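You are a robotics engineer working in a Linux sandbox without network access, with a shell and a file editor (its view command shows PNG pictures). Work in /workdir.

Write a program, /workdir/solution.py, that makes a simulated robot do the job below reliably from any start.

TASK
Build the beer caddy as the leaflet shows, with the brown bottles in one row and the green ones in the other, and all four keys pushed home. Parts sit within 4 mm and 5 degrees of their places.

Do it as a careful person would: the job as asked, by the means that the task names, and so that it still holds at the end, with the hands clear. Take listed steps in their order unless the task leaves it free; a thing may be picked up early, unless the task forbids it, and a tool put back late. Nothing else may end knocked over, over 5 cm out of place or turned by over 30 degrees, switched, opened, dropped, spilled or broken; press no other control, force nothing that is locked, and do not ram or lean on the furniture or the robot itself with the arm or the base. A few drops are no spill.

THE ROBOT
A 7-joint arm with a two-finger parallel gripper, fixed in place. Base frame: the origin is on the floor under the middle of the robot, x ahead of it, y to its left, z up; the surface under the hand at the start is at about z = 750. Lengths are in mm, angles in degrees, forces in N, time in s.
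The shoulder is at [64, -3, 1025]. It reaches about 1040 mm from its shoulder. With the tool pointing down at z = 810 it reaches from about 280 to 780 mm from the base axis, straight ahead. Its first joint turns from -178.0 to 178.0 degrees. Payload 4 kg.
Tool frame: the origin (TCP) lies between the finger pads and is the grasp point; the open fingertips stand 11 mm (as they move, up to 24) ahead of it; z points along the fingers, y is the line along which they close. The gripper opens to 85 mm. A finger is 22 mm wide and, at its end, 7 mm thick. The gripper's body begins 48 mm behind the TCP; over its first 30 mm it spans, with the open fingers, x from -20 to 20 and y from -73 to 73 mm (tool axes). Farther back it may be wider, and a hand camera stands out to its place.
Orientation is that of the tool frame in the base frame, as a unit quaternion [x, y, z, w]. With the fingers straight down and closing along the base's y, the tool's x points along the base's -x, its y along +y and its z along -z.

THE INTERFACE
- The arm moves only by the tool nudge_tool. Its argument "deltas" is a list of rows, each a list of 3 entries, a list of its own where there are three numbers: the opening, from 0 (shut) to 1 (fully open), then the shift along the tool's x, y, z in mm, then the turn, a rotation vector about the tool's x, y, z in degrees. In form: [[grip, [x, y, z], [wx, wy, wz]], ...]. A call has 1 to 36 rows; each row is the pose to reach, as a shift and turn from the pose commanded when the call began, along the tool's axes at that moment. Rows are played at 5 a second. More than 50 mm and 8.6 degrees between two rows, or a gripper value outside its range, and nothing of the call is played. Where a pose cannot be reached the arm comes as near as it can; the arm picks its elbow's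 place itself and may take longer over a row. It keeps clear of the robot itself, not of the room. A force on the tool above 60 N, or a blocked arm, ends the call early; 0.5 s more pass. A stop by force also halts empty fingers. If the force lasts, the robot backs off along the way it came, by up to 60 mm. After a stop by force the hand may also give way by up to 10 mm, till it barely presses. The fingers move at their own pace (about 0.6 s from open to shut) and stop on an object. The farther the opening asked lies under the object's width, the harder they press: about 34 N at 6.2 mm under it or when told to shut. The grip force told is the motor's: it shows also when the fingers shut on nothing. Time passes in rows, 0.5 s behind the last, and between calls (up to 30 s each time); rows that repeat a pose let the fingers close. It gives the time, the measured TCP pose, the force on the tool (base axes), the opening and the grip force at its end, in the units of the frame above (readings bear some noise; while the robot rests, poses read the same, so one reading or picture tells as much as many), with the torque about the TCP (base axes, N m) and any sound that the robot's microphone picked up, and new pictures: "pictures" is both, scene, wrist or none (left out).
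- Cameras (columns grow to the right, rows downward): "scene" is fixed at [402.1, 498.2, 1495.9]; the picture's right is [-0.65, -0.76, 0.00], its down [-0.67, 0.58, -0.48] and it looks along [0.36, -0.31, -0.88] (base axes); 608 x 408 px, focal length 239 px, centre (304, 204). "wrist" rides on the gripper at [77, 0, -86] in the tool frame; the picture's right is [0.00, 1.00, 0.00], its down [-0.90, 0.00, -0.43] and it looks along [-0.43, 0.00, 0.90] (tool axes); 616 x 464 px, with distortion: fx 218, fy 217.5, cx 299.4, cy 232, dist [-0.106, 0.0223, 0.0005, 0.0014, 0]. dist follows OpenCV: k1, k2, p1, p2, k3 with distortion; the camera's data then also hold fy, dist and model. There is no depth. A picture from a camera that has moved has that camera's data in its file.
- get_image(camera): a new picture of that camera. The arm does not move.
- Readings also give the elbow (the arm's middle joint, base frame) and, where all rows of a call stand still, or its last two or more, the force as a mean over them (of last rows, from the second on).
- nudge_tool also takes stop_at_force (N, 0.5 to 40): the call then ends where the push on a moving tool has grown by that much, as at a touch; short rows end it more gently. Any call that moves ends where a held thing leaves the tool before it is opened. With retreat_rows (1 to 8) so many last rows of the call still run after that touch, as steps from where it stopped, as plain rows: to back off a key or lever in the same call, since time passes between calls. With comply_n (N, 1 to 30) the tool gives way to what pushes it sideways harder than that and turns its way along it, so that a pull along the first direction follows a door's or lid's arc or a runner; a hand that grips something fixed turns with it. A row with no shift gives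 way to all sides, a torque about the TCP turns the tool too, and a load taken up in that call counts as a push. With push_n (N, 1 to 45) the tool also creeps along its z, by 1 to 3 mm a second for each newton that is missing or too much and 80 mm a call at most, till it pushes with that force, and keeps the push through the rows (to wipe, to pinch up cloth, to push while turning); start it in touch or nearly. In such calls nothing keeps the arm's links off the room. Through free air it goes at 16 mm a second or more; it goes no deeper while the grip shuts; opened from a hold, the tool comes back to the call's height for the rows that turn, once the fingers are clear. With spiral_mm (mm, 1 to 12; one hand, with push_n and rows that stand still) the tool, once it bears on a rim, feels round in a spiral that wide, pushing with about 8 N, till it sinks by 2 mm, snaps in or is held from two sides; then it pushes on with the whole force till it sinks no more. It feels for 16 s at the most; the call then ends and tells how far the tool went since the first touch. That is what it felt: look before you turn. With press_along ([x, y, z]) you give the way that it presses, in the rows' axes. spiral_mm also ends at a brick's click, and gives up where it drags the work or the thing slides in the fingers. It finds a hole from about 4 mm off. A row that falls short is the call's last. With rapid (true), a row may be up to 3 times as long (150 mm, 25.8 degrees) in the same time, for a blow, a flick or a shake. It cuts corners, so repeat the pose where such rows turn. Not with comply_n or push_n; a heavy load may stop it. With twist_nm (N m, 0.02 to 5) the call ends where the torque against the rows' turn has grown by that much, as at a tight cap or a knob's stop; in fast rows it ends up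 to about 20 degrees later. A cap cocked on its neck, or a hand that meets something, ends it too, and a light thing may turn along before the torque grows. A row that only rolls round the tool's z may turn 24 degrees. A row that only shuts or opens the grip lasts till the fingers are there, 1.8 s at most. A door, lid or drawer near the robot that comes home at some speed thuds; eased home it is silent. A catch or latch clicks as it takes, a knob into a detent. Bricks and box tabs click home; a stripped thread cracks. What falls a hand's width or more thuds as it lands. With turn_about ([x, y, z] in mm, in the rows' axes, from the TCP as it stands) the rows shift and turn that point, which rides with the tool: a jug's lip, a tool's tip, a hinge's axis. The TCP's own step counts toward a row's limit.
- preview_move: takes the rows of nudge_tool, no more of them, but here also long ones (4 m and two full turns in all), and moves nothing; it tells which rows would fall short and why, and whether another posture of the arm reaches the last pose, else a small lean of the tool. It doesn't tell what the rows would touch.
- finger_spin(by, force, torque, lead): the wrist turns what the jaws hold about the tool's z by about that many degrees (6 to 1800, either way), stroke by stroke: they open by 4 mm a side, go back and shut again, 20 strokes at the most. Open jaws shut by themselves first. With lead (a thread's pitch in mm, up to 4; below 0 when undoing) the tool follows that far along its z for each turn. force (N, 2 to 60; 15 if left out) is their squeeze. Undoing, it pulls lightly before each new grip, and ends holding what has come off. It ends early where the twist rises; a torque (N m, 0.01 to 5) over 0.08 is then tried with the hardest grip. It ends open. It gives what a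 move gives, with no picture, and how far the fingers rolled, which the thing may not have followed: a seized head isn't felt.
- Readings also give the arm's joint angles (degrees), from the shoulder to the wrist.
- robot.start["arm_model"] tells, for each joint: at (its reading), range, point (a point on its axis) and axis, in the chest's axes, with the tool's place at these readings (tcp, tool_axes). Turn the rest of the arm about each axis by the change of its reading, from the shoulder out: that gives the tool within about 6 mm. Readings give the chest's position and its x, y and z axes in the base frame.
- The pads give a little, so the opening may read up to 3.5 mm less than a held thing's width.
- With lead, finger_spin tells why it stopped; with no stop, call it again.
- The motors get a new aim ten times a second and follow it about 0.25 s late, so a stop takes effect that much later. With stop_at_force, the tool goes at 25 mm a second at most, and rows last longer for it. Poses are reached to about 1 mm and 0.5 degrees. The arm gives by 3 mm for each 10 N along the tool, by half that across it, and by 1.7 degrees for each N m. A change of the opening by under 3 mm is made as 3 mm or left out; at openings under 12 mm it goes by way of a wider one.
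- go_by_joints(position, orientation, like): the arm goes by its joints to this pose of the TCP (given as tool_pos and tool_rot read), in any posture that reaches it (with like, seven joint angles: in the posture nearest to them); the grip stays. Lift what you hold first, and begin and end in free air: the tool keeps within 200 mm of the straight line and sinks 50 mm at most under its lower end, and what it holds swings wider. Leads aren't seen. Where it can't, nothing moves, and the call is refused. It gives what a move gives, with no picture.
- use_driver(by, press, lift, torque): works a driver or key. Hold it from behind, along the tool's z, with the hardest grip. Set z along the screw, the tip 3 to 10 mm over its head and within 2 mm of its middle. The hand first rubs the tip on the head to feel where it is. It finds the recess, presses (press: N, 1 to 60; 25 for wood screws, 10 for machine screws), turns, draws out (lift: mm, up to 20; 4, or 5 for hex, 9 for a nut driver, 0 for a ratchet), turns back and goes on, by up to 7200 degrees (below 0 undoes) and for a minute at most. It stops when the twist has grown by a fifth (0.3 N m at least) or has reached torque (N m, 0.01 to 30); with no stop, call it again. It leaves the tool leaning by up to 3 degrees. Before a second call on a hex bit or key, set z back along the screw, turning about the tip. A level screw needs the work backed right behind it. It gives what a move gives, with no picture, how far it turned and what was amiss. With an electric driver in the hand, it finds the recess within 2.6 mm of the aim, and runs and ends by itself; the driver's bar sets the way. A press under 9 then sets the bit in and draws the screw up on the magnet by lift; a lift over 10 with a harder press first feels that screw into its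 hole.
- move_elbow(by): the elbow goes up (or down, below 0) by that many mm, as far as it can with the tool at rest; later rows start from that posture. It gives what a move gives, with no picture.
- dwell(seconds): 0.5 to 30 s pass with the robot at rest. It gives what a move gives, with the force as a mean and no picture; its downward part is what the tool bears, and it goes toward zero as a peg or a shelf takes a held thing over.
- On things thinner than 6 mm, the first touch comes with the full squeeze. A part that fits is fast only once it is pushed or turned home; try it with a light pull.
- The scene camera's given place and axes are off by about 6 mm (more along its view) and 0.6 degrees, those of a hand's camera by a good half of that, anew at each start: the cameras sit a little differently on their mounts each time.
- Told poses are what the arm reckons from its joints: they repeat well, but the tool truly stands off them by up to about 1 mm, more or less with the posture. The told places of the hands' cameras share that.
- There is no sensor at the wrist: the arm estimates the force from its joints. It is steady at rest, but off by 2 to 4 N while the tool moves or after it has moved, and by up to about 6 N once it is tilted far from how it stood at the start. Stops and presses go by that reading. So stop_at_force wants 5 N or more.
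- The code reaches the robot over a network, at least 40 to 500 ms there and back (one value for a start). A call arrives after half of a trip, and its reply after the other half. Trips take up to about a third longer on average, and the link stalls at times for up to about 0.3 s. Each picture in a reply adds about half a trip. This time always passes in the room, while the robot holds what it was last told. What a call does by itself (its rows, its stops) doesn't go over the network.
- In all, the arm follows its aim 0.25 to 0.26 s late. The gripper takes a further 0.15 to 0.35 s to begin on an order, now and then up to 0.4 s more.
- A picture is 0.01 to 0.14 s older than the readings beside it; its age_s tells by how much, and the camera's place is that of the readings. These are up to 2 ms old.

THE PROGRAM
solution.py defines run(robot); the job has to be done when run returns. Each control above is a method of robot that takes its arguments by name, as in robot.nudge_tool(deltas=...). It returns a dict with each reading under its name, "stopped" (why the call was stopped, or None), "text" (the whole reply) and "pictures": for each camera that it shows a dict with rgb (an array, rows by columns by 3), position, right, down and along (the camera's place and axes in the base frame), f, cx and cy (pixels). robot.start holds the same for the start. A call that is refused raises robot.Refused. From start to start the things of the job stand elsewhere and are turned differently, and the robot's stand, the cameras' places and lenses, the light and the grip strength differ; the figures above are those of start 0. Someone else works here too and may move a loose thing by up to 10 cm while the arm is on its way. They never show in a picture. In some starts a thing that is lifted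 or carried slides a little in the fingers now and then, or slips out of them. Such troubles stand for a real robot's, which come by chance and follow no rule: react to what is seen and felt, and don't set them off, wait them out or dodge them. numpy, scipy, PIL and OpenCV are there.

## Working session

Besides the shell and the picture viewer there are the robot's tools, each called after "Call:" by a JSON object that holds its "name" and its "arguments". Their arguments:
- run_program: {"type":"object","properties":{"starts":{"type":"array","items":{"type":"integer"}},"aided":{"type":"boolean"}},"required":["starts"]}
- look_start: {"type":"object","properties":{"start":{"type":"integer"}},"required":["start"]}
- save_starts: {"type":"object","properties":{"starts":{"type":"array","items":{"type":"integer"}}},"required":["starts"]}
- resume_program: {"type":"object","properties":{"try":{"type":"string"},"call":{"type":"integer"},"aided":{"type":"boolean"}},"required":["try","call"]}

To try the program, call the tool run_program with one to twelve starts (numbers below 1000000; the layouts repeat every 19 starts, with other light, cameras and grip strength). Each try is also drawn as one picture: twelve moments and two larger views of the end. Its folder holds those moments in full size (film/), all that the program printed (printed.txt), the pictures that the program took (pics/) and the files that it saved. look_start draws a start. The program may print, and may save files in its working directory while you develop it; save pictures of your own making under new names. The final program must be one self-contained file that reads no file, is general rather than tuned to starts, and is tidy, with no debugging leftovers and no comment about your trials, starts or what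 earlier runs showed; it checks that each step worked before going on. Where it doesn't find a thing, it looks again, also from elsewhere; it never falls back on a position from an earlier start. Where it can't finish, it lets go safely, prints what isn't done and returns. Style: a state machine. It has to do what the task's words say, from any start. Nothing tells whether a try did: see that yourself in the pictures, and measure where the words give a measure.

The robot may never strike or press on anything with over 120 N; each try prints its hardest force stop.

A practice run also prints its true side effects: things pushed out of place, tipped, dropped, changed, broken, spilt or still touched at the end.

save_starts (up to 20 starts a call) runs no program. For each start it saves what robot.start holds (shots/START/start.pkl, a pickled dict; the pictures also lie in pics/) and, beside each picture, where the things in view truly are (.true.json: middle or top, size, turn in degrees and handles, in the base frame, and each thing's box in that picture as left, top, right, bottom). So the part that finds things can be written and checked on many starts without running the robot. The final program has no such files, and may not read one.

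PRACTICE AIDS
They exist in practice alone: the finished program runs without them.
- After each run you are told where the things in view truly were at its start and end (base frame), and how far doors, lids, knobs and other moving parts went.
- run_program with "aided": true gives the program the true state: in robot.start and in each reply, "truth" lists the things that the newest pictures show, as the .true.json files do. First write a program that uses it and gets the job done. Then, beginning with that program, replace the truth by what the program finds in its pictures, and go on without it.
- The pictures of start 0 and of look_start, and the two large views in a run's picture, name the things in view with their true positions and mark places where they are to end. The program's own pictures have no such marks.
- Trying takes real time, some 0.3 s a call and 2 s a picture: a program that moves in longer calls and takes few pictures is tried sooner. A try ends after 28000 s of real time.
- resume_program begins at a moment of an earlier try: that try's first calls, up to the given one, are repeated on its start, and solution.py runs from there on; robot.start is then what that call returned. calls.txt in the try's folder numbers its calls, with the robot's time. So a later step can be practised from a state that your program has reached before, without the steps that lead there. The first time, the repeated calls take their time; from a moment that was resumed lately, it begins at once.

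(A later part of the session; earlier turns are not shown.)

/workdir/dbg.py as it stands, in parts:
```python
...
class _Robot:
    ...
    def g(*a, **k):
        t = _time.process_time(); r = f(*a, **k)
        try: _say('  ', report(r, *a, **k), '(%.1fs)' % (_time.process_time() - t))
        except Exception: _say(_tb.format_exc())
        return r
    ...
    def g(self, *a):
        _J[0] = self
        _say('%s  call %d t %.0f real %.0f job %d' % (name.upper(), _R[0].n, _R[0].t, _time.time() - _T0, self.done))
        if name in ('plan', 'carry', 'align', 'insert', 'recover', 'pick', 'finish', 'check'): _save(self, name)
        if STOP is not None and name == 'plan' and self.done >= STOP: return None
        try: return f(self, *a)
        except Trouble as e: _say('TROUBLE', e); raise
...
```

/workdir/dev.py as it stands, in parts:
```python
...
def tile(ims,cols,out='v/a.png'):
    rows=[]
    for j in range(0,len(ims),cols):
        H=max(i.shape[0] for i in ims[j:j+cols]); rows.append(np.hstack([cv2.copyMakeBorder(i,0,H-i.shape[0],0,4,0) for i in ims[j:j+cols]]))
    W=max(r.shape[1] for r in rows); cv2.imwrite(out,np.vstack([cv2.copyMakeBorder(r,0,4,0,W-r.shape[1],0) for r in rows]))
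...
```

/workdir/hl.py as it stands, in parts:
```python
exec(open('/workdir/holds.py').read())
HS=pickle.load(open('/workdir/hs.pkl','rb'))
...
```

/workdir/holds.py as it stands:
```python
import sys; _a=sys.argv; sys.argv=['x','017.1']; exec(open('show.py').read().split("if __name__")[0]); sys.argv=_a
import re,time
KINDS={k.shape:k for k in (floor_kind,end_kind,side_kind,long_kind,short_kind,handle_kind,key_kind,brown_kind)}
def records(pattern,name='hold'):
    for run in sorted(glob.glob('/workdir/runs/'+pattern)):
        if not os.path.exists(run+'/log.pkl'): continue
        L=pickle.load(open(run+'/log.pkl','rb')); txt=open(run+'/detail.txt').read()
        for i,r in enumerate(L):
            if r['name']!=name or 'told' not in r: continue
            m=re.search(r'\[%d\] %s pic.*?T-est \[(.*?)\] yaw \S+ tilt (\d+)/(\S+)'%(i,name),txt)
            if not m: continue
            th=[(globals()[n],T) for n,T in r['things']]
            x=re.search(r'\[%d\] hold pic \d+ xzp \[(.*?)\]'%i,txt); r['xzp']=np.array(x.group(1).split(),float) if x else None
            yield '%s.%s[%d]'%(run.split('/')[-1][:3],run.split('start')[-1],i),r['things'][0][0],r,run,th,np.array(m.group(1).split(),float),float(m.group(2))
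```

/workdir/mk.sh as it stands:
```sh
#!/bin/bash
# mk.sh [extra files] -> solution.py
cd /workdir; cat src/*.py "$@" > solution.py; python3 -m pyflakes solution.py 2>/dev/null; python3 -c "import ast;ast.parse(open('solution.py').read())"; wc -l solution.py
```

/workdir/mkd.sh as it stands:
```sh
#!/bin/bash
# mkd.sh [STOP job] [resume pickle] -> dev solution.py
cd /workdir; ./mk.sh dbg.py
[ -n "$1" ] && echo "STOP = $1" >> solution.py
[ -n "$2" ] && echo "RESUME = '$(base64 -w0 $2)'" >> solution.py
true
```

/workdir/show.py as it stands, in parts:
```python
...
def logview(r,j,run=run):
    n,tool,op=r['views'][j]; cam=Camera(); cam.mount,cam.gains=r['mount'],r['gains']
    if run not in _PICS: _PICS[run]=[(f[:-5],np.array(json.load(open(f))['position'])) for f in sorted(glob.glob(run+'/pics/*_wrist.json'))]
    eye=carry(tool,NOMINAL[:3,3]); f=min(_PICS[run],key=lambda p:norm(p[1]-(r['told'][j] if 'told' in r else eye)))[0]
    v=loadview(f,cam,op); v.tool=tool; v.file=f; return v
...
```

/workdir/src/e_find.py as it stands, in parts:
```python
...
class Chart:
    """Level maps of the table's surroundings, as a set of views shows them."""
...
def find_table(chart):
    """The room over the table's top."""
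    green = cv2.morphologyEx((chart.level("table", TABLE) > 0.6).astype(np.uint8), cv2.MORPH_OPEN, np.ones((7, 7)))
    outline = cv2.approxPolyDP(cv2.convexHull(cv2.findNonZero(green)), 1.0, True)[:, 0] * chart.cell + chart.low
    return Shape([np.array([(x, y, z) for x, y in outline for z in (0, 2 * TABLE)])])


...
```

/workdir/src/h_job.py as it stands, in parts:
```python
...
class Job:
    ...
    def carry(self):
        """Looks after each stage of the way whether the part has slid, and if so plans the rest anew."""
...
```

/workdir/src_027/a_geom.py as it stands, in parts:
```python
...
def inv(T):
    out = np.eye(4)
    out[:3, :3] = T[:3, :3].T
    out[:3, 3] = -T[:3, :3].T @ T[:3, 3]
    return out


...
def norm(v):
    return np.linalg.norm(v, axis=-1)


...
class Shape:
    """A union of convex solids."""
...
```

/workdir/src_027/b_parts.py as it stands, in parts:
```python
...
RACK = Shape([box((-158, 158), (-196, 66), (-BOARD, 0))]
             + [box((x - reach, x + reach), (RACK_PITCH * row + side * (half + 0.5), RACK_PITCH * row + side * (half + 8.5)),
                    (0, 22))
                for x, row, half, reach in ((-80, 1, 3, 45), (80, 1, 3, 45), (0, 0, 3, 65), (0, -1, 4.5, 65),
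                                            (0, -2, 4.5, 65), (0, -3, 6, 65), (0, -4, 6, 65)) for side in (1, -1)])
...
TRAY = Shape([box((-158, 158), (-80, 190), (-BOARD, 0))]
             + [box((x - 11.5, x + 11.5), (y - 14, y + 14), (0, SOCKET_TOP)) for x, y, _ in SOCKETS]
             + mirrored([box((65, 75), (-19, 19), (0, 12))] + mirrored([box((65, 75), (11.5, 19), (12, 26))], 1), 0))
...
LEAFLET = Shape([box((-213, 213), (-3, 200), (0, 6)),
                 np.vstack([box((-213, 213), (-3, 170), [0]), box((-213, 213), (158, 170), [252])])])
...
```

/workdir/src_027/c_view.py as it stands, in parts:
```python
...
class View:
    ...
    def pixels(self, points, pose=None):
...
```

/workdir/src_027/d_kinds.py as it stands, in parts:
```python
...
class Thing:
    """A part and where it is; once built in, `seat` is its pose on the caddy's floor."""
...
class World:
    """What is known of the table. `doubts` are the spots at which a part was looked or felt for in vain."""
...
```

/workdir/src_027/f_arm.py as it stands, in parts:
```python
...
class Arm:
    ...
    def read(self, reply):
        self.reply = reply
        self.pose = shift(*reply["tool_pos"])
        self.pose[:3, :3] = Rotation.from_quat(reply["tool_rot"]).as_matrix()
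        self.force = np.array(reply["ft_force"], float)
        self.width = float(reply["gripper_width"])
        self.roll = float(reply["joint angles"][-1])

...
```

Call:
{"name": "run_program", "arguments": {"starts": [50,51,52,53,54,55,56,57,58,59,60,61], "aided": true}}

```text
start 50: the program ran to its end; ended at 755 s after 315 calls; force stops 0; side effects: none; picture: runs/028_start50/film.png
truly, at the start (base frame, mm): caddy floor middle [575.0, -36.0, 763.0], turned 1.0 degrees; caddy end middle [515.0, -487.0, 892.0], turned -90.0 degrees; caddy side middle [515.0, -399.0, 798.0], turned 0.0 degrees; short divider middle [435.0, -267.0, 788.0], turned -90.0 degrees; caddy end middle [515.0, -443.0, 892.0], turned -90.0 degrees; caddy side middle [515.0, -355.0, 798.0], turned 0.0 degrees; short divider middle [595.0, -267.0, 788.0], turned -90.0 degrees; long divider middle [515.0, -311.0, 790.0], turned 0.0 degrees; caddy handle middle [512.0, 226.0, 778.0], turned -5.0 degrees; wedge key middle [505.0, 173.0, 780.0], turned -122.0 degrees; wedge key middle [417.0, 114.0, 757.0], turned 44.0 degrees; wedge key middle [604.0, 179.0, 780.0], turned -62.0 degrees; wedge key middle [747.0, 141.0, 772.0], turned 140.0 degrees; amber ale bottle middle [397.0, 299.0, 853.0], turned 28.0 degrees; amber ale bottle middle [517.0, 295.0, 853.0], turned -95.0 degrees; amber ale bottle middle [634.0, 281.0, 853.0], turned -35.0 degrees
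truly, at the end (base frame, mm): caddy floor middle [522.0, -41.0, 763.0], turned -91.0 degrees; caddy end middle [524.0, 61.0, 884.0], turned -91.0 degrees; caddy side middle [515.0, -399.0, 798.0], turned 0.0 degrees; short divider middle [435.0, -267.0, 788.0], turned -90.0 degrees; caddy end middle [521.0, -143.0, 884.0], turned -91.0 degrees; caddy side middle [511.0, -320.0, 798.0], turned 0.0 degrees; short divider middle [595.0, -267.0, 788.0], turned -90.0 degrees; long divider middle [515.0, -309.0, 790.0], turned 0.0 degrees; caddy handle middle [512.0, 226.0, 778.0], turned -5.0 degrees; wedge key middle [505.0, 173.0, 780.0], turned -122.0 degrees; wedge key middle [417.0, 114.0, 757.0], turned 44.0 degrees; wedge key middle [604.0, 179.0, 780.0], turned -62.0 degrees; wedge key middle [747.0, 141.0, 772.0], turned 140.0 degrees; amber ale bottle middle [397.0, 299.0, 853.0], turned 28.0 degrees; amber ale bottle middle [517.0, 295.0, 853.0], turned -95.0 degrees; amber ale bottle middle [634.0, 281.0, 853.0], turned -35.0 degrees
Trouble: the arm was stopped on its way
Trouble: the side is not to be seen
Trouble: the side is not to be seen
Trouble: the side is not to be seen
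Trouble: the side is not to be seen
Trouble: the side is not to be seen
Trouble: the side is not to be seen
Trouble: the side is not to be seen
Trouble: the side is not to be seen
Trouble: the side is not to be seen
Trouble: the side is not to be seen
Trouble: the side is not to be seen
Not done: side, side, long divider, short divider, short divider, brown bottle, brown bottle, brown bottle, green bottle, green bottle, green bottle, handle into one end, handle into the other end, handle key, handle key
END job 4 calls 315 t 755 real 1235

start 51: the program ran to its end; ended at 726 s after 311 calls; force stops 0; side effects: none; picture: runs/028_start51/film.png
truly, at the start (base frame, mm): caddy floor middle [552.0, 49.0, 763.0], turned 16.0 degrees; caddy end middle [544.0, -333.0, 892.0], turned -85.0 degrees; caddy side middle [537.0, -245.0, 798.0], turned 5.0 degrees; short divider middle [446.0, -120.0, 788.0], turned -85.0 degrees; caddy end middle [540.0, -289.0, 892.0], turned -85.0 degrees; caddy side middle [533.0, -202.0, 798.0], turned 5.0 degrees; short divider middle [605.0, -107.0, 788.0], turned -85.0 degrees; long divider middle [529.0, -158.0, 790.0], turned 5.0 degrees; caddy handle middle [526.0, 360.0, 778.0], turned -5.0 degrees; wedge key middle [498.0, 294.0, 782.0], turned -128.0 degrees; wedge key middle [360.0, 441.0, 772.0], turned -80.0 degrees; wedge key middle [352.0, 316.0, 763.0], turned -9.0 degrees; wedge key middle [747.0, 288.0, 772.0], turned -14.0 degrees; amber ale bottle middle [418.0, 453.0, 853.0], turned -15.0 degrees; amber ale bottle middle [532.0, 428.0, 853.0], turned -95.0 degrees; amber ale bottle middle [622.0, 430.0, 853.0], turned 127.0 degrees
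truly, at the end (base frame, mm): caddy floor middle [447.0, 93.0, 763.0], turned 90.0 degrees; caddy end middle [447.0, -9.0, 884.0], turned -90.0 degrees; caddy side middle [539.0, -286.0, 784.0], turned 7.0 degrees; short divider middle [446.0, -120.0, 788.0], turned -85.0 degrees; caddy end middle [447.0, 195.0, 884.0], turned -90.0 degrees; caddy side middle [533.0, -202.0, 798.0], turned 5.0 degrees; short divider middle [605.0, -107.0, 788.0], turned -85.0 degrees; long divider middle [529.0, -158.0, 790.0], turned 5.0 degrees; caddy handle middle [526.0, 360.0, 778.0], turned -5.0 degrees; wedge key middle [360.0, 441.0, 772.0], turned -80.0 degrees; wedge key middle [352.0, 316.0, 763.0], turned -9.0 degrees; wedge key middle [747.0, 288.0, 772.0], turned -14.0 degrees; amber ale bottle middle [418.0, 453.0, 853.0], turned -15.0 degrees; amber ale bottle middle [532.0, 428.0, 853.0], turned -95.0 degrees; amber ale bottle middle [622.0, 430.0, 853.0], turned 127.0 degrees; pale ale bottle middle [435.0, 524.0, 853.0], turned -95.0 degrees
Trouble: the arm was stopped on its way
Trouble: the side is not to be seen
Trouble: the side is not to be seen
Trouble: the side is not to be seen
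Trouble: the side is not to be seen
Trouble: the side is not to be seen
Trouble: the side is not to be seen
Trouble: the side is not to be seen
Trouble: the side is not to be seen
Trouble: the side is not to be seen
Trouble: the side is not to be seen
Trouble: the side is not to be seen
Not done: side, side, long divider, short divider, short divider, brown bottle, brown bottle, brown bottle, green bottle, green bottle, green bottle, handle into one end, handle into the other end, handle key, handle key
END job 4 calls 311 t 726 real 1236

start 52: the program ran to its end; ended at 455 s after 177 calls; force stops 0; side effects: none; picture: runs/028_start52/film.png
truly, at the start (base frame, mm): caddy floor middle [548.0, 17.0, 763.0], turned 92.0 degrees; caddy end middle [566.0, -422.0, 892.0], turned -85.0 degrees; caddy side middle [559.0, -334.0, 798.0], turned 5.0 degrees; short divider middle [469.0, -209.0, 788.0], turned -85.0 degrees; caddy end middle [562.0, -378.0, 892.0], turned -85.0 degrees; caddy side middle [555.0, -290.0, 798.0], turned 5.0 degrees; short divider middle [628.0, -196.0, 788.0], turned -85.0 degrees; long divider middle [552.0, -247.0, 790.0], turned 5.0 degrees; caddy handle middle [530.0, 271.0, 778.0], turned 0.0 degrees; wedge key middle [400.0, 175.0, 762.0], turned 6.0 degrees; wedge key middle [451.0, 200.0, 780.0], turned -137.0 degrees; wedge key middle [532.0, 208.0, 780.0], turned -170.0 degrees; wedge key middle [717.0, 221.0, 757.0], turned -22.0 degrees; amber ale bottle middle [385.0, 355.0, 853.0], turned 81.0 degrees; amber ale bottle middle [530.0, 340.0, 853.0], turned -90.0 degrees; amber ale bottle middle [635.0, 340.0, 853.0], turned -90.0 degrees
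truly, at the end (base frame, mm): caddy floor middle [519.0, 5.0, 763.0], turned 90.0 degrees; caddy end middle [534.0, -301.0, 844.0], turned 97.0 degrees; caddy side middle [557.0, -335.0, 798.0], turned 5.0 degrees; short divider middle [469.0, -209.0, 788.0], turned -85.0 degrees; caddy end middle [449.0, -527.0, 761.0], turned 66.0 degrees; caddy side middle [555.0, -290.0, 798.0], turned 5.0 degrees; short divider middle [628.0, -196.0, 788.0], turned -85.0 degrees; caddy handle middle [532.0, 273.0, 783.0], turned -1.0 degrees; wedge key middle [400.0, 175.0, 762.0], turned 6.0 degrees; wedge key middle [451.0, 200.0, 780.0], turned -137.0 degrees; wedge key middle [532.0, 208.0, 780.0], turned -170.0 degrees; wedge key middle [717.0, 221.0, 757.0], turned -22.0 degrees; amber ale bottle middle [385.0, 355.0, 853.0], turned 81.0 degrees; amber ale bottle middle [530.0, 340.0, 853.0], turned -90.0 degrees; amber ale bottle middle [635.0, 340.0, 853.0], turned -90.0 degrees; pale ale bottle middle [425.0, 427.0, 853.0], turned -90.0 degrees
Trouble: dropped
end [([474.0, -524.0, 807.0], 45.0, 106)]
Trouble: the end is not where it was
Trouble: dropped
end [([449.0, -527.0, 761.0], 66.0, 91)]
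Trouble: dropped
handle [([532.0, 273.0, 783.0], -1.0, 33)]
Not done: handle key, handle key
END job 17 calls 177 t 454 real 784

start 53: the program ran to its end; ended at 1378 s after 462 calls; force stops 0; side effects: none; picture: runs/028_start53/film.png
truly, at the start (base frame, mm): caddy floor middle [473.0, 92.0, 763.0], turned 165.0 degrees; caddy end middle [480.0, -380.0, 892.0], turned -90.0 degrees; caddy side middle [480.0, -292.0, 798.0], turned 0.0 degrees; short divider middle [400.0, -160.0, 788.0], turned -90.0 degrees; caddy end middle [480.0, -336.0, 892.0], turned -90.0 degrees; caddy side middle [480.0, -248.0, 798.0], turned 0.0 degrees; short divider middle [560.0, -160.0, 788.0], turned -90.0 degrees; long divider middle [480.0, -204.0, 790.0], turned 0.0 degrees; caddy handle middle [465.0, 330.0, 778.0], turned -3.0 degrees; wedge key middle [315.0, 204.0, 757.0], turned -59.0 degrees; wedge key middle [429.0, 243.0, 772.0], turned 80.0 degrees; wedge key middle [387.0, 257.0, 780.0], turned -26.0 degrees; wedge key middle [644.0, 219.0, 772.0], turned 54.0 degrees; amber ale bottle middle [375.0, 394.0, 853.0], turned -108.0 degrees; amber ale bottle middle [469.0, 399.0, 853.0], turned -93.0 degrees; amber ale bottle middle [545.0, 390.0, 853.0], turned -157.0 degrees
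truly, at the end (base frame, mm): caddy floor middle [447.0, 56.0, 763.0], turned -90.0 degrees; caddy end middle [447.0, 159.0, 884.0], turned -90.0 degrees; caddy side middle [514.0, 57.0, 825.0], turned 90.0 degrees; short divider middle [387.0, -102.0, 766.0], turned -96.0 degrees; caddy end middle [446.0, -46.0, 884.0], turned -90.0 degrees; caddy side middle [379.0, 56.0, 825.0], turned 90.0 degrees; short divider middle [576.0, -135.0, 772.0], turned -90.0 degrees; long divider middle [450.0, 62.0, 808.0], turned -66.0 degrees; caddy handle middle [465.0, 330.0, 778.0], turned -3.0 degrees; wedge key middle [315.0, 204.0, 757.0], turned -59.0 degrees; wedge key middle [387.0, 257.0, 780.0], turned -26.0 degrees; wedge key middle [644.0, 219.0, 772.0], turned 54.0 degrees; amber ale bottle middle [375.0, 394.0, 853.0], turned -108.0 degrees; amber ale bottle middle [469.0, 399.0, 853.0], turned -93.0 degrees; amber ale bottle middle [545.0, 390.0, 853.0], turned -157.0 degrees; pale ale bottle middle [391.0, 496.0, 853.0], turned -66.0 degrees
Trouble: dropped
Trouble: dropped
short divider [([576.0, -135.0, 772.0], -90.0, 76)]
Trouble: dropped
short divider [([387.0, -102.0, 766.0], -96.0, 64)]
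Trouble: no way to take a handle
Trouble: no way to take a handle
Trouble: no way to take a handle
Trouble: no way to take a handle
Trouble: no way to take a handle
Trouble: no way to take a handle
Trouble: no way to take a handle
Trouble: no way to take a handle
Trouble: no way to take a handle
Trouble: no way to take a handle
Trouble: no way to take a handle
Trouble: no way to take a handle
Not done: handle into one end, handle into the other end, handle key, handle key
END job 15 calls 462 t 1378 real 2265

start 54: the program ran to its end; ended at 713 s after 349 calls; force stops 0; side effects: none; picture: runs/028_start54/film.png
truly, at the start (base frame, mm): caddy floor middle [606.0, -30.0, 763.0], turned 24.0 degrees; caddy end middle [611.0, -452.0, 892.0], turned -85.0 degrees; caddy side middle [604.0, -365.0, 798.0], turned 5.0 degrees; short divider middle [513.0, -240.0, 788.0], turned -85.0 degrees; caddy end middle [607.0, -409.0, 892.0], turned -85.0 degrees; caddy side middle [600.0, -321.0, 798.0], turned 5.0 degrees; short divider middle [672.0, -226.0, 788.0], turned -85.0 degrees; long divider middle [596.0, -277.0, 790.0], turned 5.0 degrees; caddy handle middle [580.0, 230.0, 778.0], turned -3.0 degrees; wedge key middle [392.0, 172.0, 757.0], turned 17.0 degrees; wedge key middle [535.0, 156.0, 782.0], turned 117.0 degrees; wedge key middle [584.0, 192.0, 780.0], turned 172.0 degrees; wedge key middle [722.0, 126.0, 772.0], turned 90.0 degrees; amber ale bottle middle [478.0, 304.0, 853.0], turned -93.0 degrees; amber ale bottle middle [618.0, 285.0, 853.0], turned -1.0 degrees; amber ale bottle middle [688.0, 293.0, 853.0], turned -93.0 degrees
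truly, at the end (base frame, mm): caddy floor middle [495.0, -30.0, 763.0], turned -90.0 degrees; caddy end middle [494.0, 72.0, 884.0], turned -90.0 degrees; caddy side middle [428.0, -31.0, 825.0], turned 90.0 degrees; short divider middle [507.0, -199.0, 758.0], turned 95.0 degrees; caddy end middle [496.0, -132.0, 884.0], turned -90.0 degrees; caddy side middle [563.0, -29.0, 825.0], turned 90.0 degrees; short divider middle [425.0, -251.0, 767.0], turned -180.0 degrees; long divider middle [571.0, -284.0, 777.0], turned 4.0 degrees; caddy handle middle [544.0, 231.0, 782.0], turned -2.0 degrees; wedge key middle [392.0, 172.0, 757.0], turned 17.0 degrees; wedge key middle [428.0, 525.0, 772.0], turned 6.0 degrees; wedge key middle [584.0, 192.0, 780.0], turned 172.0 degrees; wedge key middle [722.0, 126.0, 772.0], turned 90.0 degrees; amber ale bottle middle [478.0, 304.0, 853.0], turned -93.0 degrees; amber ale bottle middle [618.0, 285.0, 853.0], turned -1.0 degrees; amber ale bottle middle [688.0, 293.0, 853.0], turned -93.0 degrees
Trouble: dropped
long divider [([571.0, -284.0, 777.0], 4.0, 90)]
Trouble: dropped
short divider [([507.0, -199.0, 758.0], 95.0, 99)]
Trouble: dropped
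short divider [([425.0, -251.0, 767.0], -180.0, 99)]
Trouble: dropped
handle [([544.0, 231.0, 782.0], -2.0, 28)]
Not done: handle key, handle key
END job 17 calls 349 t 712 real 1116

start 55: the program ran to its end; ended at 464 s after 214 calls; force stops 0; side effects: caddy side0 on the floor; caddy side1 was dropped, not set down; caddy handle was dropped, not set down; caddy side0 was dropped, not set down; picture: runs/028_start55/film.png
truly, at the start (base frame, mm): caddy floor middle [465.0, -90.0, 763.0], turned -1.0 degrees; caddy end middle [561.0, -535.0, 892.0], turned -85.0 degrees; caddy side middle [553.0, -447.0, 798.0], turned 5.0 degrees; short divider middle [461.0, -323.0, 788.0], turned -85.0 degrees; caddy end middle [557.0, -491.0, 892.0], turned -85.0 degrees; caddy side middle [549.0, -403.0, 798.0], turned 5.0 degrees; short divider middle [620.0, -308.0, 788.0], turned -85.0 degrees; long divider middle [544.0, -359.0, 790.0], turned 5.0 degrees; caddy handle middle [536.0, 180.0, 778.0], turned 1.0 degrees; wedge key middle [417.0, 124.0, 782.0], turned -89.0 degrees; wedge key middle [376.0, 252.0, 780.0], turned 26.0 degrees; wedge key middle [514.0, 102.0, 780.0], turned -35.0 degrees; wedge key middle [660.0, 71.0, 772.0], turned -169.0 degrees; amber ale bottle middle [429.0, 247.0, 853.0], turned -89.0 degrees; amber ale bottle middle [534.0, 249.0, 853.0], turned -89.0 degrees; amber ale bottle middle [639.0, 252.0, 853.0], turned -89.0 degrees
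truly, at the end (base frame, mm): caddy floor middle [446.0, -97.0, 763.0], turned -90.0 degrees; caddy end middle [446.0, 6.0, 884.0], turned -90.0 degrees; caddy side middle [172.0, -288.0, 4.0], turned -147.0 degrees; short divider middle [461.0, -323.0, 788.0], turned -85.0 degrees; caddy end middle [446.0, -199.0, 884.0], turned -90.0 degrees; caddy side middle [490.0, -274.0, 767.0], turned 7.0 degrees; short divider middle [619.0, -307.0, 788.0], turned -85.0 degrees; long divider middle [545.0, -359.0, 790.0], turned 5.0 degrees; caddy handle middle [527.0, 181.0, 781.0], turned 1.0 degrees; wedge key middle [417.0, 124.0, 782.0], turned -89.0 degrees; wedge key middle [376.0, 252.0, 780.0], turned 26.0 degrees; wedge key middle [514.0, 102.0, 780.0], turned -35.0 degrees; wedge key middle [660.0, 71.0, 772.0], turned -169.0 degrees; amber ale bottle middle [429.0, 247.0, 853.0], turned -89.0 degrees; amber ale bottle middle [534.0, 249.0, 853.0], turned -89.0 degrees; amber ale bottle middle [639.0, 252.0, 853.0], turned -89.0 degrees
Trouble: dropped
side [([490.0, -274.0, 767.0], 7.0, 109)]
Trouble: dropped
side [([172.0, -288.0, 4.0], -147.0, 90)]
Trouble: dropped
handle [([527.0, 181.0, 781.0], 1.0, 90)]
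Not done: handle key, handle key
END job 17 calls 214 t 464 real 826

start 56: the program ran to its end; ended at 1306 s after 540 calls; force stops 0; side effects: none; picture: runs/028_start56/film.png
truly, at the start (base frame, mm): caddy floor middle [635.0, 54.0, 763.0], turned 81.0 degrees; caddy end middle [561.0, -381.0, 892.0], turned -92.0 degrees; caddy side middle [564.0, -293.0, 798.0], turned -2.0 degrees; short divider middle [488.0, -159.0, 788.0], turned -92.0 degrees; caddy end middle [562.0, -337.0, 892.0], turned -92.0 degrees; caddy side middle [565.0, -249.0, 798.0], turned -2.0 degrees; short divider middle [648.0, -164.0, 788.0], turned -92.0 degrees; long divider middle [567.0, -205.0, 790.0], turned -2.0 degrees; caddy handle middle [589.0, 316.0, 778.0], turned -4.0 degrees; wedge key middle [592.0, 198.0, 757.0], turned -91.0 degrees; wedge key middle [516.0, 195.0, 761.0], turned -7.0 degrees; wedge key middle [407.0, 308.0, 772.0], turned -171.0 degrees; wedge key middle [791.0, 362.0, 772.0], turned 24.0 degrees; amber ale bottle middle [508.0, 377.0, 853.0], turned 171.0 degrees; amber ale bottle middle [624.0, 381.0, 853.0], turned -94.0 degrees; amber ale bottle middle [698.0, 378.0, 853.0], turned -94.0 degrees
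truly, at the end (base frame, mm): caddy floor middle [498.0, 49.0, 763.0], turned 89.0 degrees; caddy end middle [497.0, -54.0, 884.0], turned -91.0 degrees; caddy side middle [566.0, 48.0, 825.0], turned 89.0 degrees; short divider middle [497.0, -13.0, 779.0], turned -127.0 degrees; caddy end middle [499.0, 151.0, 884.0], turned -91.0 degrees; caddy side middle [430.0, 49.0, 825.0], turned -91.0 degrees; short divider middle [638.0, -183.0, 788.0], turned -93.0 degrees; long divider middle [707.0, -296.0, 766.0], turned 168.0 degrees; caddy handle middle [589.0, 316.0, 778.0], turned -4.0 degrees; wedge key middle [429.0, -451.0, 757.0], turned -1.0 degrees; wedge key middle [429.0, -525.0, 761.0], turned 129.0 degrees; wedge key middle [407.0, 308.0, 772.0], turned -171.0 degrees; wedge key middle [791.0, 362.0, 772.0], turned 24.0 degrees; amber ale bottle middle [508.0, 377.0, 853.0], turned 171.0 degrees; amber ale bottle middle [624.0, 381.0, 853.0], turned -94.0 degrees; amber ale bottle middle [698.0, 378.0, 853.0], turned -94.0 degrees
Trouble: dropped
long divider [([707.0, -296.0, 766.0], 168.0, 89)]
Trouble: dropped
short divider [([638.0, -183.0, 788.0], -93.0, 0)]
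Trouble: dropped
short divider [([497.0, -13.0, 779.0], -127.0, 90)]
Trouble: no way to take a handle
Trouble: no way to take a handle
Trouble: no way to take a handle
Trouble: no way to take a handle
Trouble: no way to take a handle
Trouble: no way to take a handle
Trouble: no way to take a handle
Trouble: no way to take a handle
Trouble: no way to take a handle
Trouble: no way to take a handle
Trouble: no way to take a handle
Trouble: no way to take a handle
Not done: handle into one end, handle into the other end, handle key, handle key
END job 15 calls 540 t 1306 real 1998

start 57: the program ran to its end; ended at 1090 s after 385 calls; force stops 0; side effects: none; picture: runs/028_start57/film.png
truly, at the start (base frame, mm): caddy floor middle [512.0, 131.0, 763.0], turned 25.0 degrees; caddy end middle [528.0, -337.0, 892.0], turned -95.0 degrees; caddy side middle [536.0, -250.0, 798.0], turned -5.0 degrees; short divider middle [468.0, -111.0, 788.0], turned -95.0 degrees; caddy end middle [532.0, -294.0, 892.0], turned -95.0 degrees; caddy side middle [540.0, -206.0, 798.0], turned -5.0 degrees; short divider middle [627.0, -125.0, 788.0], turned -95.0 degrees; long divider middle [544.0, -162.0, 790.0], turned -5.0 degrees; caddy handle middle [528.0, 378.0, 778.0], turned 1.0 degrees; wedge key middle [545.0, 341.0, 780.0], turned 67.0 degrees; wedge key middle [439.0, 284.0, 772.0], turned -126.0 degrees; wedge key middle [448.0, 329.0, 780.0], turned 47.0 degrees; wedge key middle [717.0, 402.0, 772.0], turned -33.0 degrees; amber ale bottle middle [447.0, 447.0, 853.0], turned -144.0 degrees; amber ale bottle middle [527.0, 447.0, 853.0], turned -89.0 degrees; amber ale bottle middle [632.0, 448.0, 853.0], turned -89.0 degrees
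truly, at the end (base frame, mm): caddy floor middle [522.0, 100.0, 763.0], turned 79.0 degrees; caddy end middle [504.0, 0.0, 884.0], turned -101.0 degrees; caddy side middle [482.0, -201.0, 798.0], turned -6.0 degrees; short divider middle [470.0, -101.0, 788.0], turned -96.0 degrees; caddy end middle [541.0, 201.0, 884.0], turned -101.0 degrees; caddy side middle [540.0, -193.0, 798.0], turned -6.0 degrees; short divider middle [629.0, -117.0, 788.0], turned -96.0 degrees; long divider middle [545.0, -151.0, 791.0], turned -6.0 degrees; caddy handle middle [528.0, 378.0, 778.0], turned 1.0 degrees; wedge key middle [545.0, 341.0, 780.0], turned 67.0 degrees; wedge key middle [439.0, 284.0, 772.0], turned -126.0 degrees; wedge key middle [448.0, 329.0, 780.0], turned 47.0 degrees; wedge key middle [717.0, 402.0, 772.0], turned -33.0 degrees; amber ale bottle middle [447.0, 447.0, 853.0], turned -144.0 degrees; amber ale bottle middle [527.0, 447.0, 853.0], turned -89.0 degrees; amber ale bottle middle [632.0, 448.0, 853.0], turned -89.0 degrees
Trouble: dropped
side [([480.0, -217.0, 798.0], -4.0, 15)]
Trouble: the side is not where it was
Trouble: the hand touched something
Trouble: the hand touched something
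Trouble: the hand touched something
Trouble: the hand touched something
Trouble: the fingers missed the side
Trouble: no way to take a side
Trouble: the fingers missed the side
Trouble: the fingers missed the side
Trouble: no way to take a side
Trouble: no way to take a side
Trouble: no way to take a side
Not done: side, long divider, short divider, short divider, brown bottle, brown bottle, brown bottle, green bottle, green bottle, green bottle, handle into one end, handle into the other end, handle key, handle key
END job 5 calls 385 t 1090 real 1740

start 58: the program ran to its end; ended at 350 s after 167 calls; force stops 0; side effects: none; picture: runs/028_start58/film.png
truly, at the start (base frame, mm): caddy floor middle [518.0, -25.0, 763.0], turned -30.0 degrees; caddy end middle [488.0, -414.0, 892.0], turned -85.0 degrees; caddy side middle [480.0, -327.0, 798.0], turned 5.0 degrees; short divider middle [390.0, -201.0, 788.0], turned -85.0 degrees; caddy end middle [484.0, -370.0, 892.0], turned -85.0 degrees; caddy side middle [477.0, -283.0, 798.0], turned 5.0 degrees; short divider middle [549.0, -188.0, 788.0], turned -85.0 degrees; long divider middle [473.0, -239.0, 790.0], turned 5.0 degrees; caddy handle middle [502.0, 276.0, 778.0], turned -1.0 degrees; wedge key middle [573.0, 316.0, 780.0], turned 153.0 degrees; wedge key middle [335.0, 255.0, 772.0], turned 88.0 degrees; wedge key middle [572.0, 163.0, 757.0], turned -53.0 degrees; wedge key middle [621.0, 170.0, 772.0], turned -37.0 degrees; amber ale bottle middle [407.0, 338.0, 853.0], turned -73.0 degrees; amber ale bottle middle [503.0, 345.0, 853.0], turned -91.0 degrees; amber ale bottle middle [639.0, 344.0, 853.0], turned 72.0 degrees
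truly, at the end (base frame, mm): caddy floor middle [417.0, 10.0, 763.0], turned -90.0 degrees; caddy end middle [661.0, -292.0, 798.0], turned 5.0 degrees; caddy side middle [479.0, -326.0, 798.0], turned 5.0 degrees; short divider middle [390.0, -201.0, 788.0], turned -85.0 degrees; caddy end middle [701.0, 240.0, 777.0], turned -26.0 degrees; caddy side middle [477.0, -283.0, 798.0], turned 5.0 degrees; short divider middle [549.0, -188.0, 788.0], turned -85.0 degrees; long divider middle [473.0, -239.0, 790.0], turned 5.0 degrees; caddy handle middle [490.0, 284.0, 786.0], turned 5.0 degrees; wedge key middle [573.0, 316.0, 780.0], turned 153.0 degrees; wedge key middle [335.0, 255.0, 772.0], turned 88.0 degrees; wedge key middle [570.0, 160.0, 757.0], turned -23.0 degrees; amber ale bottle middle [407.0, 338.0, 853.0], turned -73.0 degrees; amber ale bottle middle [503.0, 345.0, 853.0], turned -91.0 degrees; amber ale bottle middle [639.0, 344.0, 853.0], turned 71.0 degrees; pale ale bottle middle [400.0, 434.0, 853.0], turned -91.0 degrees
Trouble: dropped
Trouble: the end is not in its place
end [([702.0, 239.0, 777.0], -29.0, 96)]
Trouble: dropped
end [([661.0, -292.0, 798.0], 5.0, 99)]
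Trouble: dropped
handle [([490.0, 284.0, 786.0], 5.0, 13)]
Not done: handle key, handle key
END job 17 calls 167 t 350 real 665

start 59: the program ran to its end; ended at 574 s after 227 calls; force stops 0; side effects: none; picture: runs/028_start59/film.png
truly, at the start (base frame, mm): caddy floor middle [513.0, -92.0, 763.0], turned 36.0 degrees; caddy end middle [506.0, -487.0, 892.0], turned -88.0 degrees; caddy side middle [502.0, -399.0, 798.0], turned 2.0 degrees; short divider middle [418.0, -270.0, 788.0], turned -88.0 degrees; caddy end middle [504.0, -443.0, 892.0], turned -88.0 degrees; caddy side middle [501.0, -355.0, 798.0], turned 2.0 degrees; short divider middle [578.0, -265.0, 788.0], turned -88.0 degrees; long divider middle [499.0, -311.0, 790.0], turned 2.0 degrees; caddy handle middle [480.0, 221.0, 778.0], turned 0.0 degrees; wedge key middle [564.0, 116.0, 761.0], turned 20.0 degrees; wedge key middle [398.0, 186.0, 780.0], turned 94.0 degrees; wedge key middle [520.0, 167.0, 782.0], turned -90.0 degrees; wedge key middle [637.0, 116.0, 772.0], turned 5.0 degrees; amber ale bottle middle [375.0, 290.0, 853.0], turned -90.0 degrees; amber ale bottle middle [480.0, 290.0, 853.0], turned -90.0 degrees; amber ale bottle middle [762.0, 296.0, 777.0], turned 84.0 degrees
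truly, at the end (base frame, mm): caddy floor middle [445.0, -52.0, 763.0], turned 90.0 degrees; caddy end middle [445.0, -156.0, 884.0], turned -91.0 degrees; caddy side middle [530.0, -267.0, 823.0], turned 64.0 degrees; short divider middle [417.0, -271.0, 788.0], turned -88.0 degrees; caddy end middle [445.0, 50.0, 884.0], turned -90.0 degrees; caddy side middle [473.0, -357.0, 790.0], turned 2.0 degrees; short divider middle [578.0, -264.0, 788.0], turned -88.0 degrees; long divider middle [499.0, -313.0, 790.0], turned 2.0 degrees; caddy handle middle [442.0, 233.0, 781.0], turned 15.0 degrees; wedge key middle [564.0, 116.0, 761.0], turned 20.0 degrees; wedge key middle [396.0, 149.0, 765.0], turned -121.0 degrees; wedge key middle [520.0, 167.0, 782.0], turned -90.0 degrees; wedge key middle [637.0, 116.0, 772.0], turned 5.0 degrees; amber ale bottle middle [375.0, 290.0, 853.0], turned -90.0 degrees; amber ale bottle middle [480.0, 290.0, 853.0], turned -90.0 degrees; amber ale bottle middle [762.0, 296.0, 777.0], turned 84.0 degrees
Trouble: dropped
side [([472.0, -333.0, 798.0], 3.0, 0)]
Trouble: dropped
side [([473.0, -357.0, 790.0], 2.0, 50)]
Trouble: dropped
handle [([442.0, 233.0, 781.0], 15.0, 41)]
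Not done: handle key, handle key
END job 17 calls 227 t 573 real 936

start 60: the program ran to its end; ended at 666 s after 263 calls; force stops 0; side effects: none; picture: runs/028_start60/film.png
truly, at the start (base frame, mm): caddy floor middle [611.0, 6.0, 763.0], turned -172.0 degrees; caddy end middle [563.0, -405.0, 892.0], turned -96.0 degrees; caddy side middle [571.0, -317.0, 798.0], turned -6.0 degrees; short divider middle [505.0, -178.0, 788.0], turned -96.0 degrees; caddy end middle [567.0, -361.0, 892.0], turned -96.0 degrees; caddy side middle [576.0, -274.0, 798.0], turned -6.0 degrees; short divider middle [664.0, -194.0, 788.0], turned -96.0 degrees; long divider middle [580.0, -230.0, 790.0], turned -6.0 degrees; caddy handle middle [580.0, 279.0, 778.0], turned -2.0 degrees; wedge key middle [588.0, 207.0, 780.0], turned -179.0 degrees; wedge key middle [483.0, 161.0, 757.0], turned 117.0 degrees; wedge key middle [658.0, 200.0, 769.0], turned 72.0 degrees; wedge key middle [732.0, 198.0, 780.0], turned -82.0 degrees; amber ale bottle middle [478.0, 352.0, 853.0], turned -92.0 degrees; amber ale bottle middle [604.0, 338.0, 853.0], turned -96.0 degrees; amber ale bottle middle [704.0, 352.0, 853.0], turned -39.0 degrees
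truly, at the end (base frame, mm): caddy floor middle [545.0, 23.0, 763.0], turned -101.0 degrees; caddy end middle [525.0, -77.0, 884.0], turned -101.0 degrees; caddy side middle [667.0, -1.0, 754.0], turned 78.0 degrees; short divider middle [505.0, -178.0, 788.0], turned -96.0 degrees; caddy end middle [565.0, 124.0, 884.0], turned -101.0 degrees; caddy side middle [519.0, -262.0, 787.0], turned -6.0 degrees; short divider middle [664.0, -194.0, 788.0], turned -96.0 degrees; long divider middle [580.0, -228.0, 791.0], turned -6.0 degrees; caddy handle middle [580.0, 279.0, 782.0], turned -3.0 degrees; wedge key middle [588.0, 207.0, 780.0], turned -179.0 degrees; wedge key middle [433.0, 73.0, 757.0], turned -156.0 degrees; wedge key middle [658.0, 200.0, 769.0], turned 72.0 degrees; wedge key middle [732.0, 198.0, 780.0], turned -82.0 degrees; amber ale bottle middle [478.0, 352.0, 853.0], turned -92.0 degrees; amber ale bottle middle [604.0, 338.0, 853.0], turned -96.0 degrees; amber ale bottle middle [704.0, 352.0, 853.0], turned -39.0 degrees
Trouble: the key is not where it was
Trouble: dropped
side [([519.0, -262.0, 787.0], -6.0, 65)]
Trouble: dropped
side [([667.0, -1.0, 754.0], 78.0, 90)]
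Trouble: dropped
handle [([580.0, 279.0, 782.0], -3.0, 26)]
Not done: handle key, handle key
END job 17 calls 263 t 665 real 1049

start 61: the program ran to its end; ended at 1274 s after 473 calls; force stops 0; side effects: none; picture: runs/028_start61/film.png
truly, at the start (base frame, mm): caddy floor middle [527.0, -99.0, 763.0], turned 92.0 degrees; caddy end middle [481.0, -526.0, 892.0], turned -88.0 degrees; caddy side middle [479.0, -438.0, 798.0], turned 2.0 degrees; short divider middle [395.0, -308.0, 788.0], turned -88.0 degrees; caddy end middle [480.0, -482.0, 892.0], turned -88.0 degrees; caddy side middle [477.0, -394.0, 798.0], turned 2.0 degrees; short divider middle [555.0, -304.0, 788.0], turned -88.0 degrees; long divider middle [476.0, -350.0, 790.0], turned 2.0 degrees; caddy handle middle [473.0, 183.0, 778.0], turned 0.0 degrees; wedge key middle [353.0, 129.0, 782.0], turned -90.0 degrees; wedge key middle [550.0, 248.0, 780.0], turned -172.0 degrees; wedge key middle [395.0, 103.0, 780.0], turned 107.0 degrees; wedge key middle [659.0, 149.0, 772.0], turned -94.0 degrees; amber ale bottle middle [328.0, 256.0, 853.0], turned 160.0 degrees; amber ale bottle middle [473.0, 252.0, 853.0], turned -90.0 degrees; amber ale bottle middle [551.0, 110.0, 853.0], turned -54.0 degrees
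truly, at the end (base frame, mm): caddy floor middle [448.0, -97.0, 763.0], turned 91.0 degrees; caddy end middle [451.0, -199.0, 884.0], turned -89.0 degrees; caddy side middle [516.0, -96.0, 825.0], turned 92.0 degrees; short divider middle [389.0, -291.0, 788.0], turned -90.0 degrees; caddy end middle [445.0, 5.0, 884.0], turned -89.0 degrees; caddy side middle [381.0, -99.0, 825.0], turned 91.0 degrees; short divider middle [555.0, -291.0, 788.0], turned -90.0 degrees; long divider middle [466.0, -303.0, 790.0], turned 0.0 degrees; caddy handle middle [473.0, 183.0, 778.0], turned 0.0 degrees; wedge key middle [353.0, 129.0, 782.0], turned -90.0 degrees; wedge key middle [550.0, 248.0, 780.0], turned -172.0 degrees; wedge key middle [395.0, 103.0, 780.0], turned 107.0 degrees; wedge key middle [659.0, 149.0, 772.0], turned -94.0 degrees; amber ale bottle middle [328.0, 256.0, 853.0], turned 160.0 degrees; amber ale bottle middle [473.0, 252.0, 853.0], turned -90.0 degrees; amber ale bottle middle [551.0, 110.0, 853.0], turned -54.0 degrees
Trouble: dropped
long divider [([472.0, -318.0, 790.0], 1.0, 17)]
Trouble: the fingers missed the short divider
Trouble: the hand touched something
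Trouble: the hand touched something
Trouble: the fingers missed the short divider
Trouble: the hand touched something
Trouble: the fingers missed the short divider
Trouble: the fingers missed the short divider
Trouble: the fingers missed the short divider
Trouble: the fingers missed the short divider
Trouble: the fingers missed the short divider
Trouble: the fingers missed the short divider
Trouble: the hand touched something
Not done: short divider, short divider, brown bottle, brown bottle, brown bottle, green bottle, green bottle, green bottle, handle into one end, handle into the other end, handle key, handle key
END job 7 calls 473 t 1274 real 2077
```

```bash
cd /workdir && ./mkd.sh && for s in $(seq 50 61); do echo "== $s"; grep -h "DROP\|fallen pic\|STOP\|panel pic" runs/028_start$s/detail.txt | cut -c1-170 | head -9; done
```

```text
2530 solution.py
== 50
   #124 STOP stopped in row 6: the held thing left the tool; the commande {'heard': 'thud'} [ 0.3  0.8 -0.6]
   [36] panel pic 142 None (2.0s)
   [37] panel pic 159 None (1.7s)
   [38] panel pic 176 None (2.0s)
   [39] panel pic 193 None (1.6s)
   [40] panel pic 210 None (2.7s)
   [41] panel pic 227 None (3.0s)
   [42] panel pic 244 None (1.8s)
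   [43] panel pic 261 None (2.1s)
== 51
   #120 STOP stopped in row 4: the held thing left the tool; the commande  [-0.2  0.7 -0.8]
   [35] panel pic 138 None (1.9s)
   [36] panel pic 155 None (2.6s)
   [37] panel pic 172 None (1.9s)
   [38] panel pic 189 None (2.0s)
   [39] panel pic 206 None (2.4s)
   [40] panel pic 223 None (2.0s)
   [41] panel pic 240 None (2.4s)
   [42] panel pic 257 None (3.1s)
== 52
DROP end row 1 of 19 at [ 555.2 -377.7  971. ]
   [11] fallen pic 80 end [([566.0, -416.0, 892.0], -85.0, 3), ([474.0, -524.0, 807.0], 45.0, 106)]
   [13] panel pic 101 (array([ 567.8, -417.7,  892. ]), 'T-est [-1.7  1.8  0. ] yaw 0.7 tilt 3/0.0') (2.6s)
DROP end row 7 of 14 at [ 475.5 -352.8 1104.1]
   #111 STOP  {'heard': 'thud'} [ 0.5  0.5 -0.3]
   [21] fallen pic 139 end [([534.0, -301.0, 844.0], 97.0, 90), ([449.0, -527.0, 761.0], 66.0, 91)]
DROP handle row 6 of 28 at [531.1 272.6 931.5]
   #150 STOP  {'heard': 'thud'} [-1.9  0.3 -1.9]
   [24] fallen pic 177 handle [([532.0, 273.0, 783.0], -1.0, 33)]
== 53
DROP long divider row 15 of 18 at [ 453.5    9.7 1097.9]
   #185 STOP  {'heard': 'thud'} [ 1.  -1.2 -0.5]
DROP short divider row 7 of 15 at [ 527.1 -122.1 1037.9]
   #205 STOP  {'heard': 'thud'} [-0.3 -0.9  0.4]
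   [55] fallen pic 233 short divider [([576.0, -135.0, 772.0], -90.0, 76)]
DROP short divider row 1 of 14 at [ 400.3 -155.9  869. ]
   #243 STOP  {'heard': 'thud'} [-0.8 -2.  -1.2]
   [58] fallen pic 272 short divider [([387.0, -102.0, 766.0], -96.0, 64)]
== 54
DROP long divider row 2 of 22 at [ 588.7 -281.2  909.3]
   #206 STOP  {'heard': 'thud'} [-1.3  1.3 -0.7]
   [55] fallen pic 234 long divider [([571.0, -284.0, 777.0], 4.0, 90)]
DROP short divider row 1 of 15 at [ 508.9 -236.   869.3]
   #245 STOP  {'heard': 'thud'} [-0.5  0.1 -0.5]
   [58] fallen pic 272 short divider [([507.0, -199.0, 758.0], 95.0, 99)]
DROP short divider row 13 of 18 at [ 480.9 -186.8 1115.3]
   #283 STOP  {'heard': 'thud'} [-0.4  0.7  0. ]
   [61] fallen pic 310 short divider [([425.0, -251.0, 767.0], -180.0, 99)]
== 55
DROP side row 11 of 22 at [ 515.9 -314.  1116.4]
   #119 STOP  {'heard': 'thud'} [-0.1  0.8  0.5]
   [34] fallen pic 146 side [([490.0, -274.0, 767.0], 7.0, 109)]
DROP side row 8 of 17 at [ 507.9 -390.9 1081.3]
   #156 STOP  {'heard': 'thud'} [-0.7 -0.2  1.2]
   #157 STOP  {'heard': 'thud, thud'} [-0.3 -0.9 -0.5]
   [37] fallen pic 175 side [([172.0, -288.0, 4.0], -147.0, 90)]
DROP handle row 4 of 24 at [526.1 170.4 902.5]
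   [40] fallen pic 214 handle [([527.0, 181.0, 781.0], 1.0, 90)]
== 56
DROP long divider row 10 of 19 at [ 483.6 -191.3 1092.6]
   #244 STOP  {'heard': 'thud'} [ 0.6 -0.8  0.3]
   [65] fallen pic 273 long divider [([707.0, -296.0, 766.0], 168.0, 89)]
DROP short divider row 3 of 17 at [ 624.7 -173.1  942.4]
   #284 STOP  {'heard': 'thud'} [ 2.   0.  -0.6]
   [68] fallen pic 312 short divider [([638.0, -183.0, 788.0], -93.0, 0)]
DROP short divider row 11 of 15 at [ 462.1  -53.7 1090.4]
   #322 STOP  {'heard': 'thud'} [1.3 0.2 0.8]
   [71] fallen pic 349 short divider [([497.0, -13.0, 779.0], -127.0, 90)]
== 57
DROP side row 1 of 24 at [ 523.8 -246.   874. ]
   #122 STOP  {'heard': 'thud'} [-1.1 -1.2 -1.9]
   [35] fallen pic 148 side [([480.0, -217.0, 798.0], -4.0, 15)]
   [37] panel pic 169 (array([ 540. , -200.6,  798. ]), 'T-est [ 0.2 -2.4  0. ] yaw -0.0 tilt 4/0.0') (1.6s)
   #174 STOP stopped in row 5: the force on the tool changed by as much a  [-0.7 -1.3  2.2]
   [44] panel pic 191 (array([ 540.1, -200.3,  798. ]), 'T-est [ 0.2 -2.7  0. ] yaw 0.2 tilt 4/0.0') (2.7s)
   #197 STOP stopped in row 5: the force on the tool changed by as much a  [-1.1 -0.7  1.7]
   [51] panel pic 214 (array([ 540.1, -200.6,  798. ]), 'T-est [ 0.1 -2.4  0. ] yaw 0.0 tilt 4/0.0') (2.8s)
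   #219 STOP stopped in row 5: the force on the tool changed by as much a  [-1.6 -0.7  1.8]
== 58
DROP end row 18 of 23 at [ 436.3    8.2 1114.6]
   #55 STOP  {'heard': 'thud'} [ 0.4 -0.7 -2.4]
   [13] fallen pic 91 end [([702.0, 239.0, 777.0], -29.0, 96)]
DROP end row 1 of 9 at [ 499.2 -396.1  964.8]
   [16] fallen pic 128 end [([661.0, -292.0, 798.0], 5.0, 99)]
DROP handle row 1 of 25 at [503.  276.5 842.1]
   [19] fallen pic 167 handle [([490.0, 284.0, 786.0], 5.0, 13)]
== 59
DROP side row 3 of 22 at [ 488.4 -342.1  953. ]
   #124 STOP  {'heard': 'thud'} [-0.7 -1.1 -1.6]
   [35] fallen pic 150 side [([472.0, -333.0, 798.0], 3.0, 0)]
DROP side row 10 of 20 at [ 521.7 -303.6 1075.3]
   #160 STOP  {'heard': 'thud'} [-1.7 -0.8 -2.5]
   [38] fallen pic 189 side [([530.0, -267.0, 823.0], 64.0, 87), ([473.0, -357.0, 790.0], 2.0, 50)]
DROP handle row 10 of 27 at [460.8 210.8 949.5]
   [41] fallen pic 227 handle [([442.0, 233.0, 781.0], 15.0, 41)]
== 60
DROP side row 4 of 22 at [ 575.3 -275.  1003. ]
   #155 STOP  {'heard': 'thud'} [ 0.6 -1.3 -1.7]
   [44] fallen pic 184 side [([519.0, -262.0, 787.0], -6.0, 65)]
DROP side row 20 of 21 at [ 635.1    5.9 1084.5]
   [47] fallen pic 223 side [([667.0, -1.0, 754.0], 78.0, 90)]
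DROP handle row 1 of 65 at [579.8 277.8 844.3]
   [50] fallen pic 263 handle [([580.0, 279.0, 782.0], -3.0, 26)]
== 61
DROP long divider row 1 of 21 at [ 474.7 -343.6  870.4]
   [50] fallen pic 205 long divider [([472.0, -318.0, 790.0], 1.0, 17)]
   [52] panel pic 229 (array([ 556.1, -300.9,  788. ]), 'T-est [-1.1 -1.1  0. ] yaw 1.0 tilt 4/0.0') (1.7s)
   #234 STOP stopped in row 6: the force on the tool changed by as much a  [-1.7 -2.   2.5]
   [59] panel pic 251 (array([ 395.9, -304.6,  788. ]), 'T-est [-1.  -2.4  0. ] yaw 0.3 tilt 4/0.0') (2.0s)
   #256 STOP stopped in row 7: the force on the tool changed by as much a  [-1.7 -2.4  1.6]
   [66] panel pic 273 (array([ 397.3, -301.8,  788. ]), 'T-est [-1.3 -1.2  0. ] yaw -0.3 tilt 4/0.0') (2.0s)
   [73] panel pic 297 (array([ 554.2, -303.7,  788. ]), 'T-est [0.9 3.7 0. ] yaw -0.3 tilt 4/0.0') (1.5s)
   #302 STOP stopped in row 6: the force on the tool changed by as much a  [-1.5 -4.   2.8]
```

```bash
cd /workdir && export OMP_NUM_THREADS=1 OPENBLAS_NUM_THREADS=1 && cat > fl.py <<'E'
# fallen-panel samples
exec(open('/workdir/holds.py').read())
EXTRA={('028.50',36):(511,-320,798,0,0),('028.51',35):(539,-286,784,7,0),('027.33',65):(557,-298,778,5,90)}
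def samples():
    out=[]
    for run in sorted(glob.glob('/workdir/runs/028_*'))+['/workdir/runs/027_start33']:
        name=run.split('/')[-1].replace('_start','.')
        for i,r in enumerate(pickle.load(open(run+'/log.pkl','rb'))):
            if (name,i) in EXTRA: e=EXTRA[name,i]; r['truth']=dict(centre=list(e[:3]),yaw=e[3],tilt=e[4])
            elif r['name']!='fallen': continue
            if (name,i)==('028.59',38): r['truth']=dict(centre=[473,-357,790],yaw=2,tilt=50)
            if r['truth'] and r['truth']['centre'][2]>700: out.append((name,i,run,r))
    return out
def load(s):
    name,i,run,r=s; vs=[logview(r,j,run) for j in range(len(r['views']))]
    for v in vs: v.camera=vs[0].camera
    th=[(globals()[n],T) for n,T in r['things']]; w=World(); g=lambda s:next((T for sh,T in th if sh is s),None)
    w.rack,w.tray,w.leaflet=g(RACK),g(TRAY),g(LEAFLET)
    things=[Thing(KINDS[s],T) for s,T in th if s in KINDS]; w.things=things[1:]+things[:1]; w.floor=w.things[0]
    for t in w.things[:-1]:
        if t is w.floor or (t.kind not in (key_kind,brown_kind) and abs(carry(inv(w.floor.pose),t.middle)[:2]/(110,70)).max()<1): t.seat=inv(w.floor.pose)@t.pose
    w.table=Shape([r['table']]) if 'table' in r else find_table(Chart(vs)); w.site=r.get('site',w.floor.pose)
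    return vs,w,things[0],np.array(r['truth']['centre'],float)
E
cat > t53.py <<'E'
exec(open('fl.py').read()); ims=[]
for k,s in enumerate(samples()):
    vs,w,th,c=load(s); v=vs[8] if len(vs)>8 else min(vs,key=lambda v:norm(v.pixels(c[None])[0]-(300,150)))
    px=v.pixels(c[None])[0]; R=150*218/norm(v.eye-c); im=cv2.warpAffine(v.rgb[...,::-1].astype('u1'),np.array([[160/R,0,160-px[0]*160/R],[0,160/R,140-px[1]*160/R]]),(320,280),flags=cv2.INTER_CUBIC)
    cv2.putText(im,'%d %s %s'%(k,s[0][4:],th.kind.name[:5]),(3,16),0,.55,(255,255,255),2); ims.append(im)
tile(ims,6)
E
python3 t53.py
```

```text
(no output)
```

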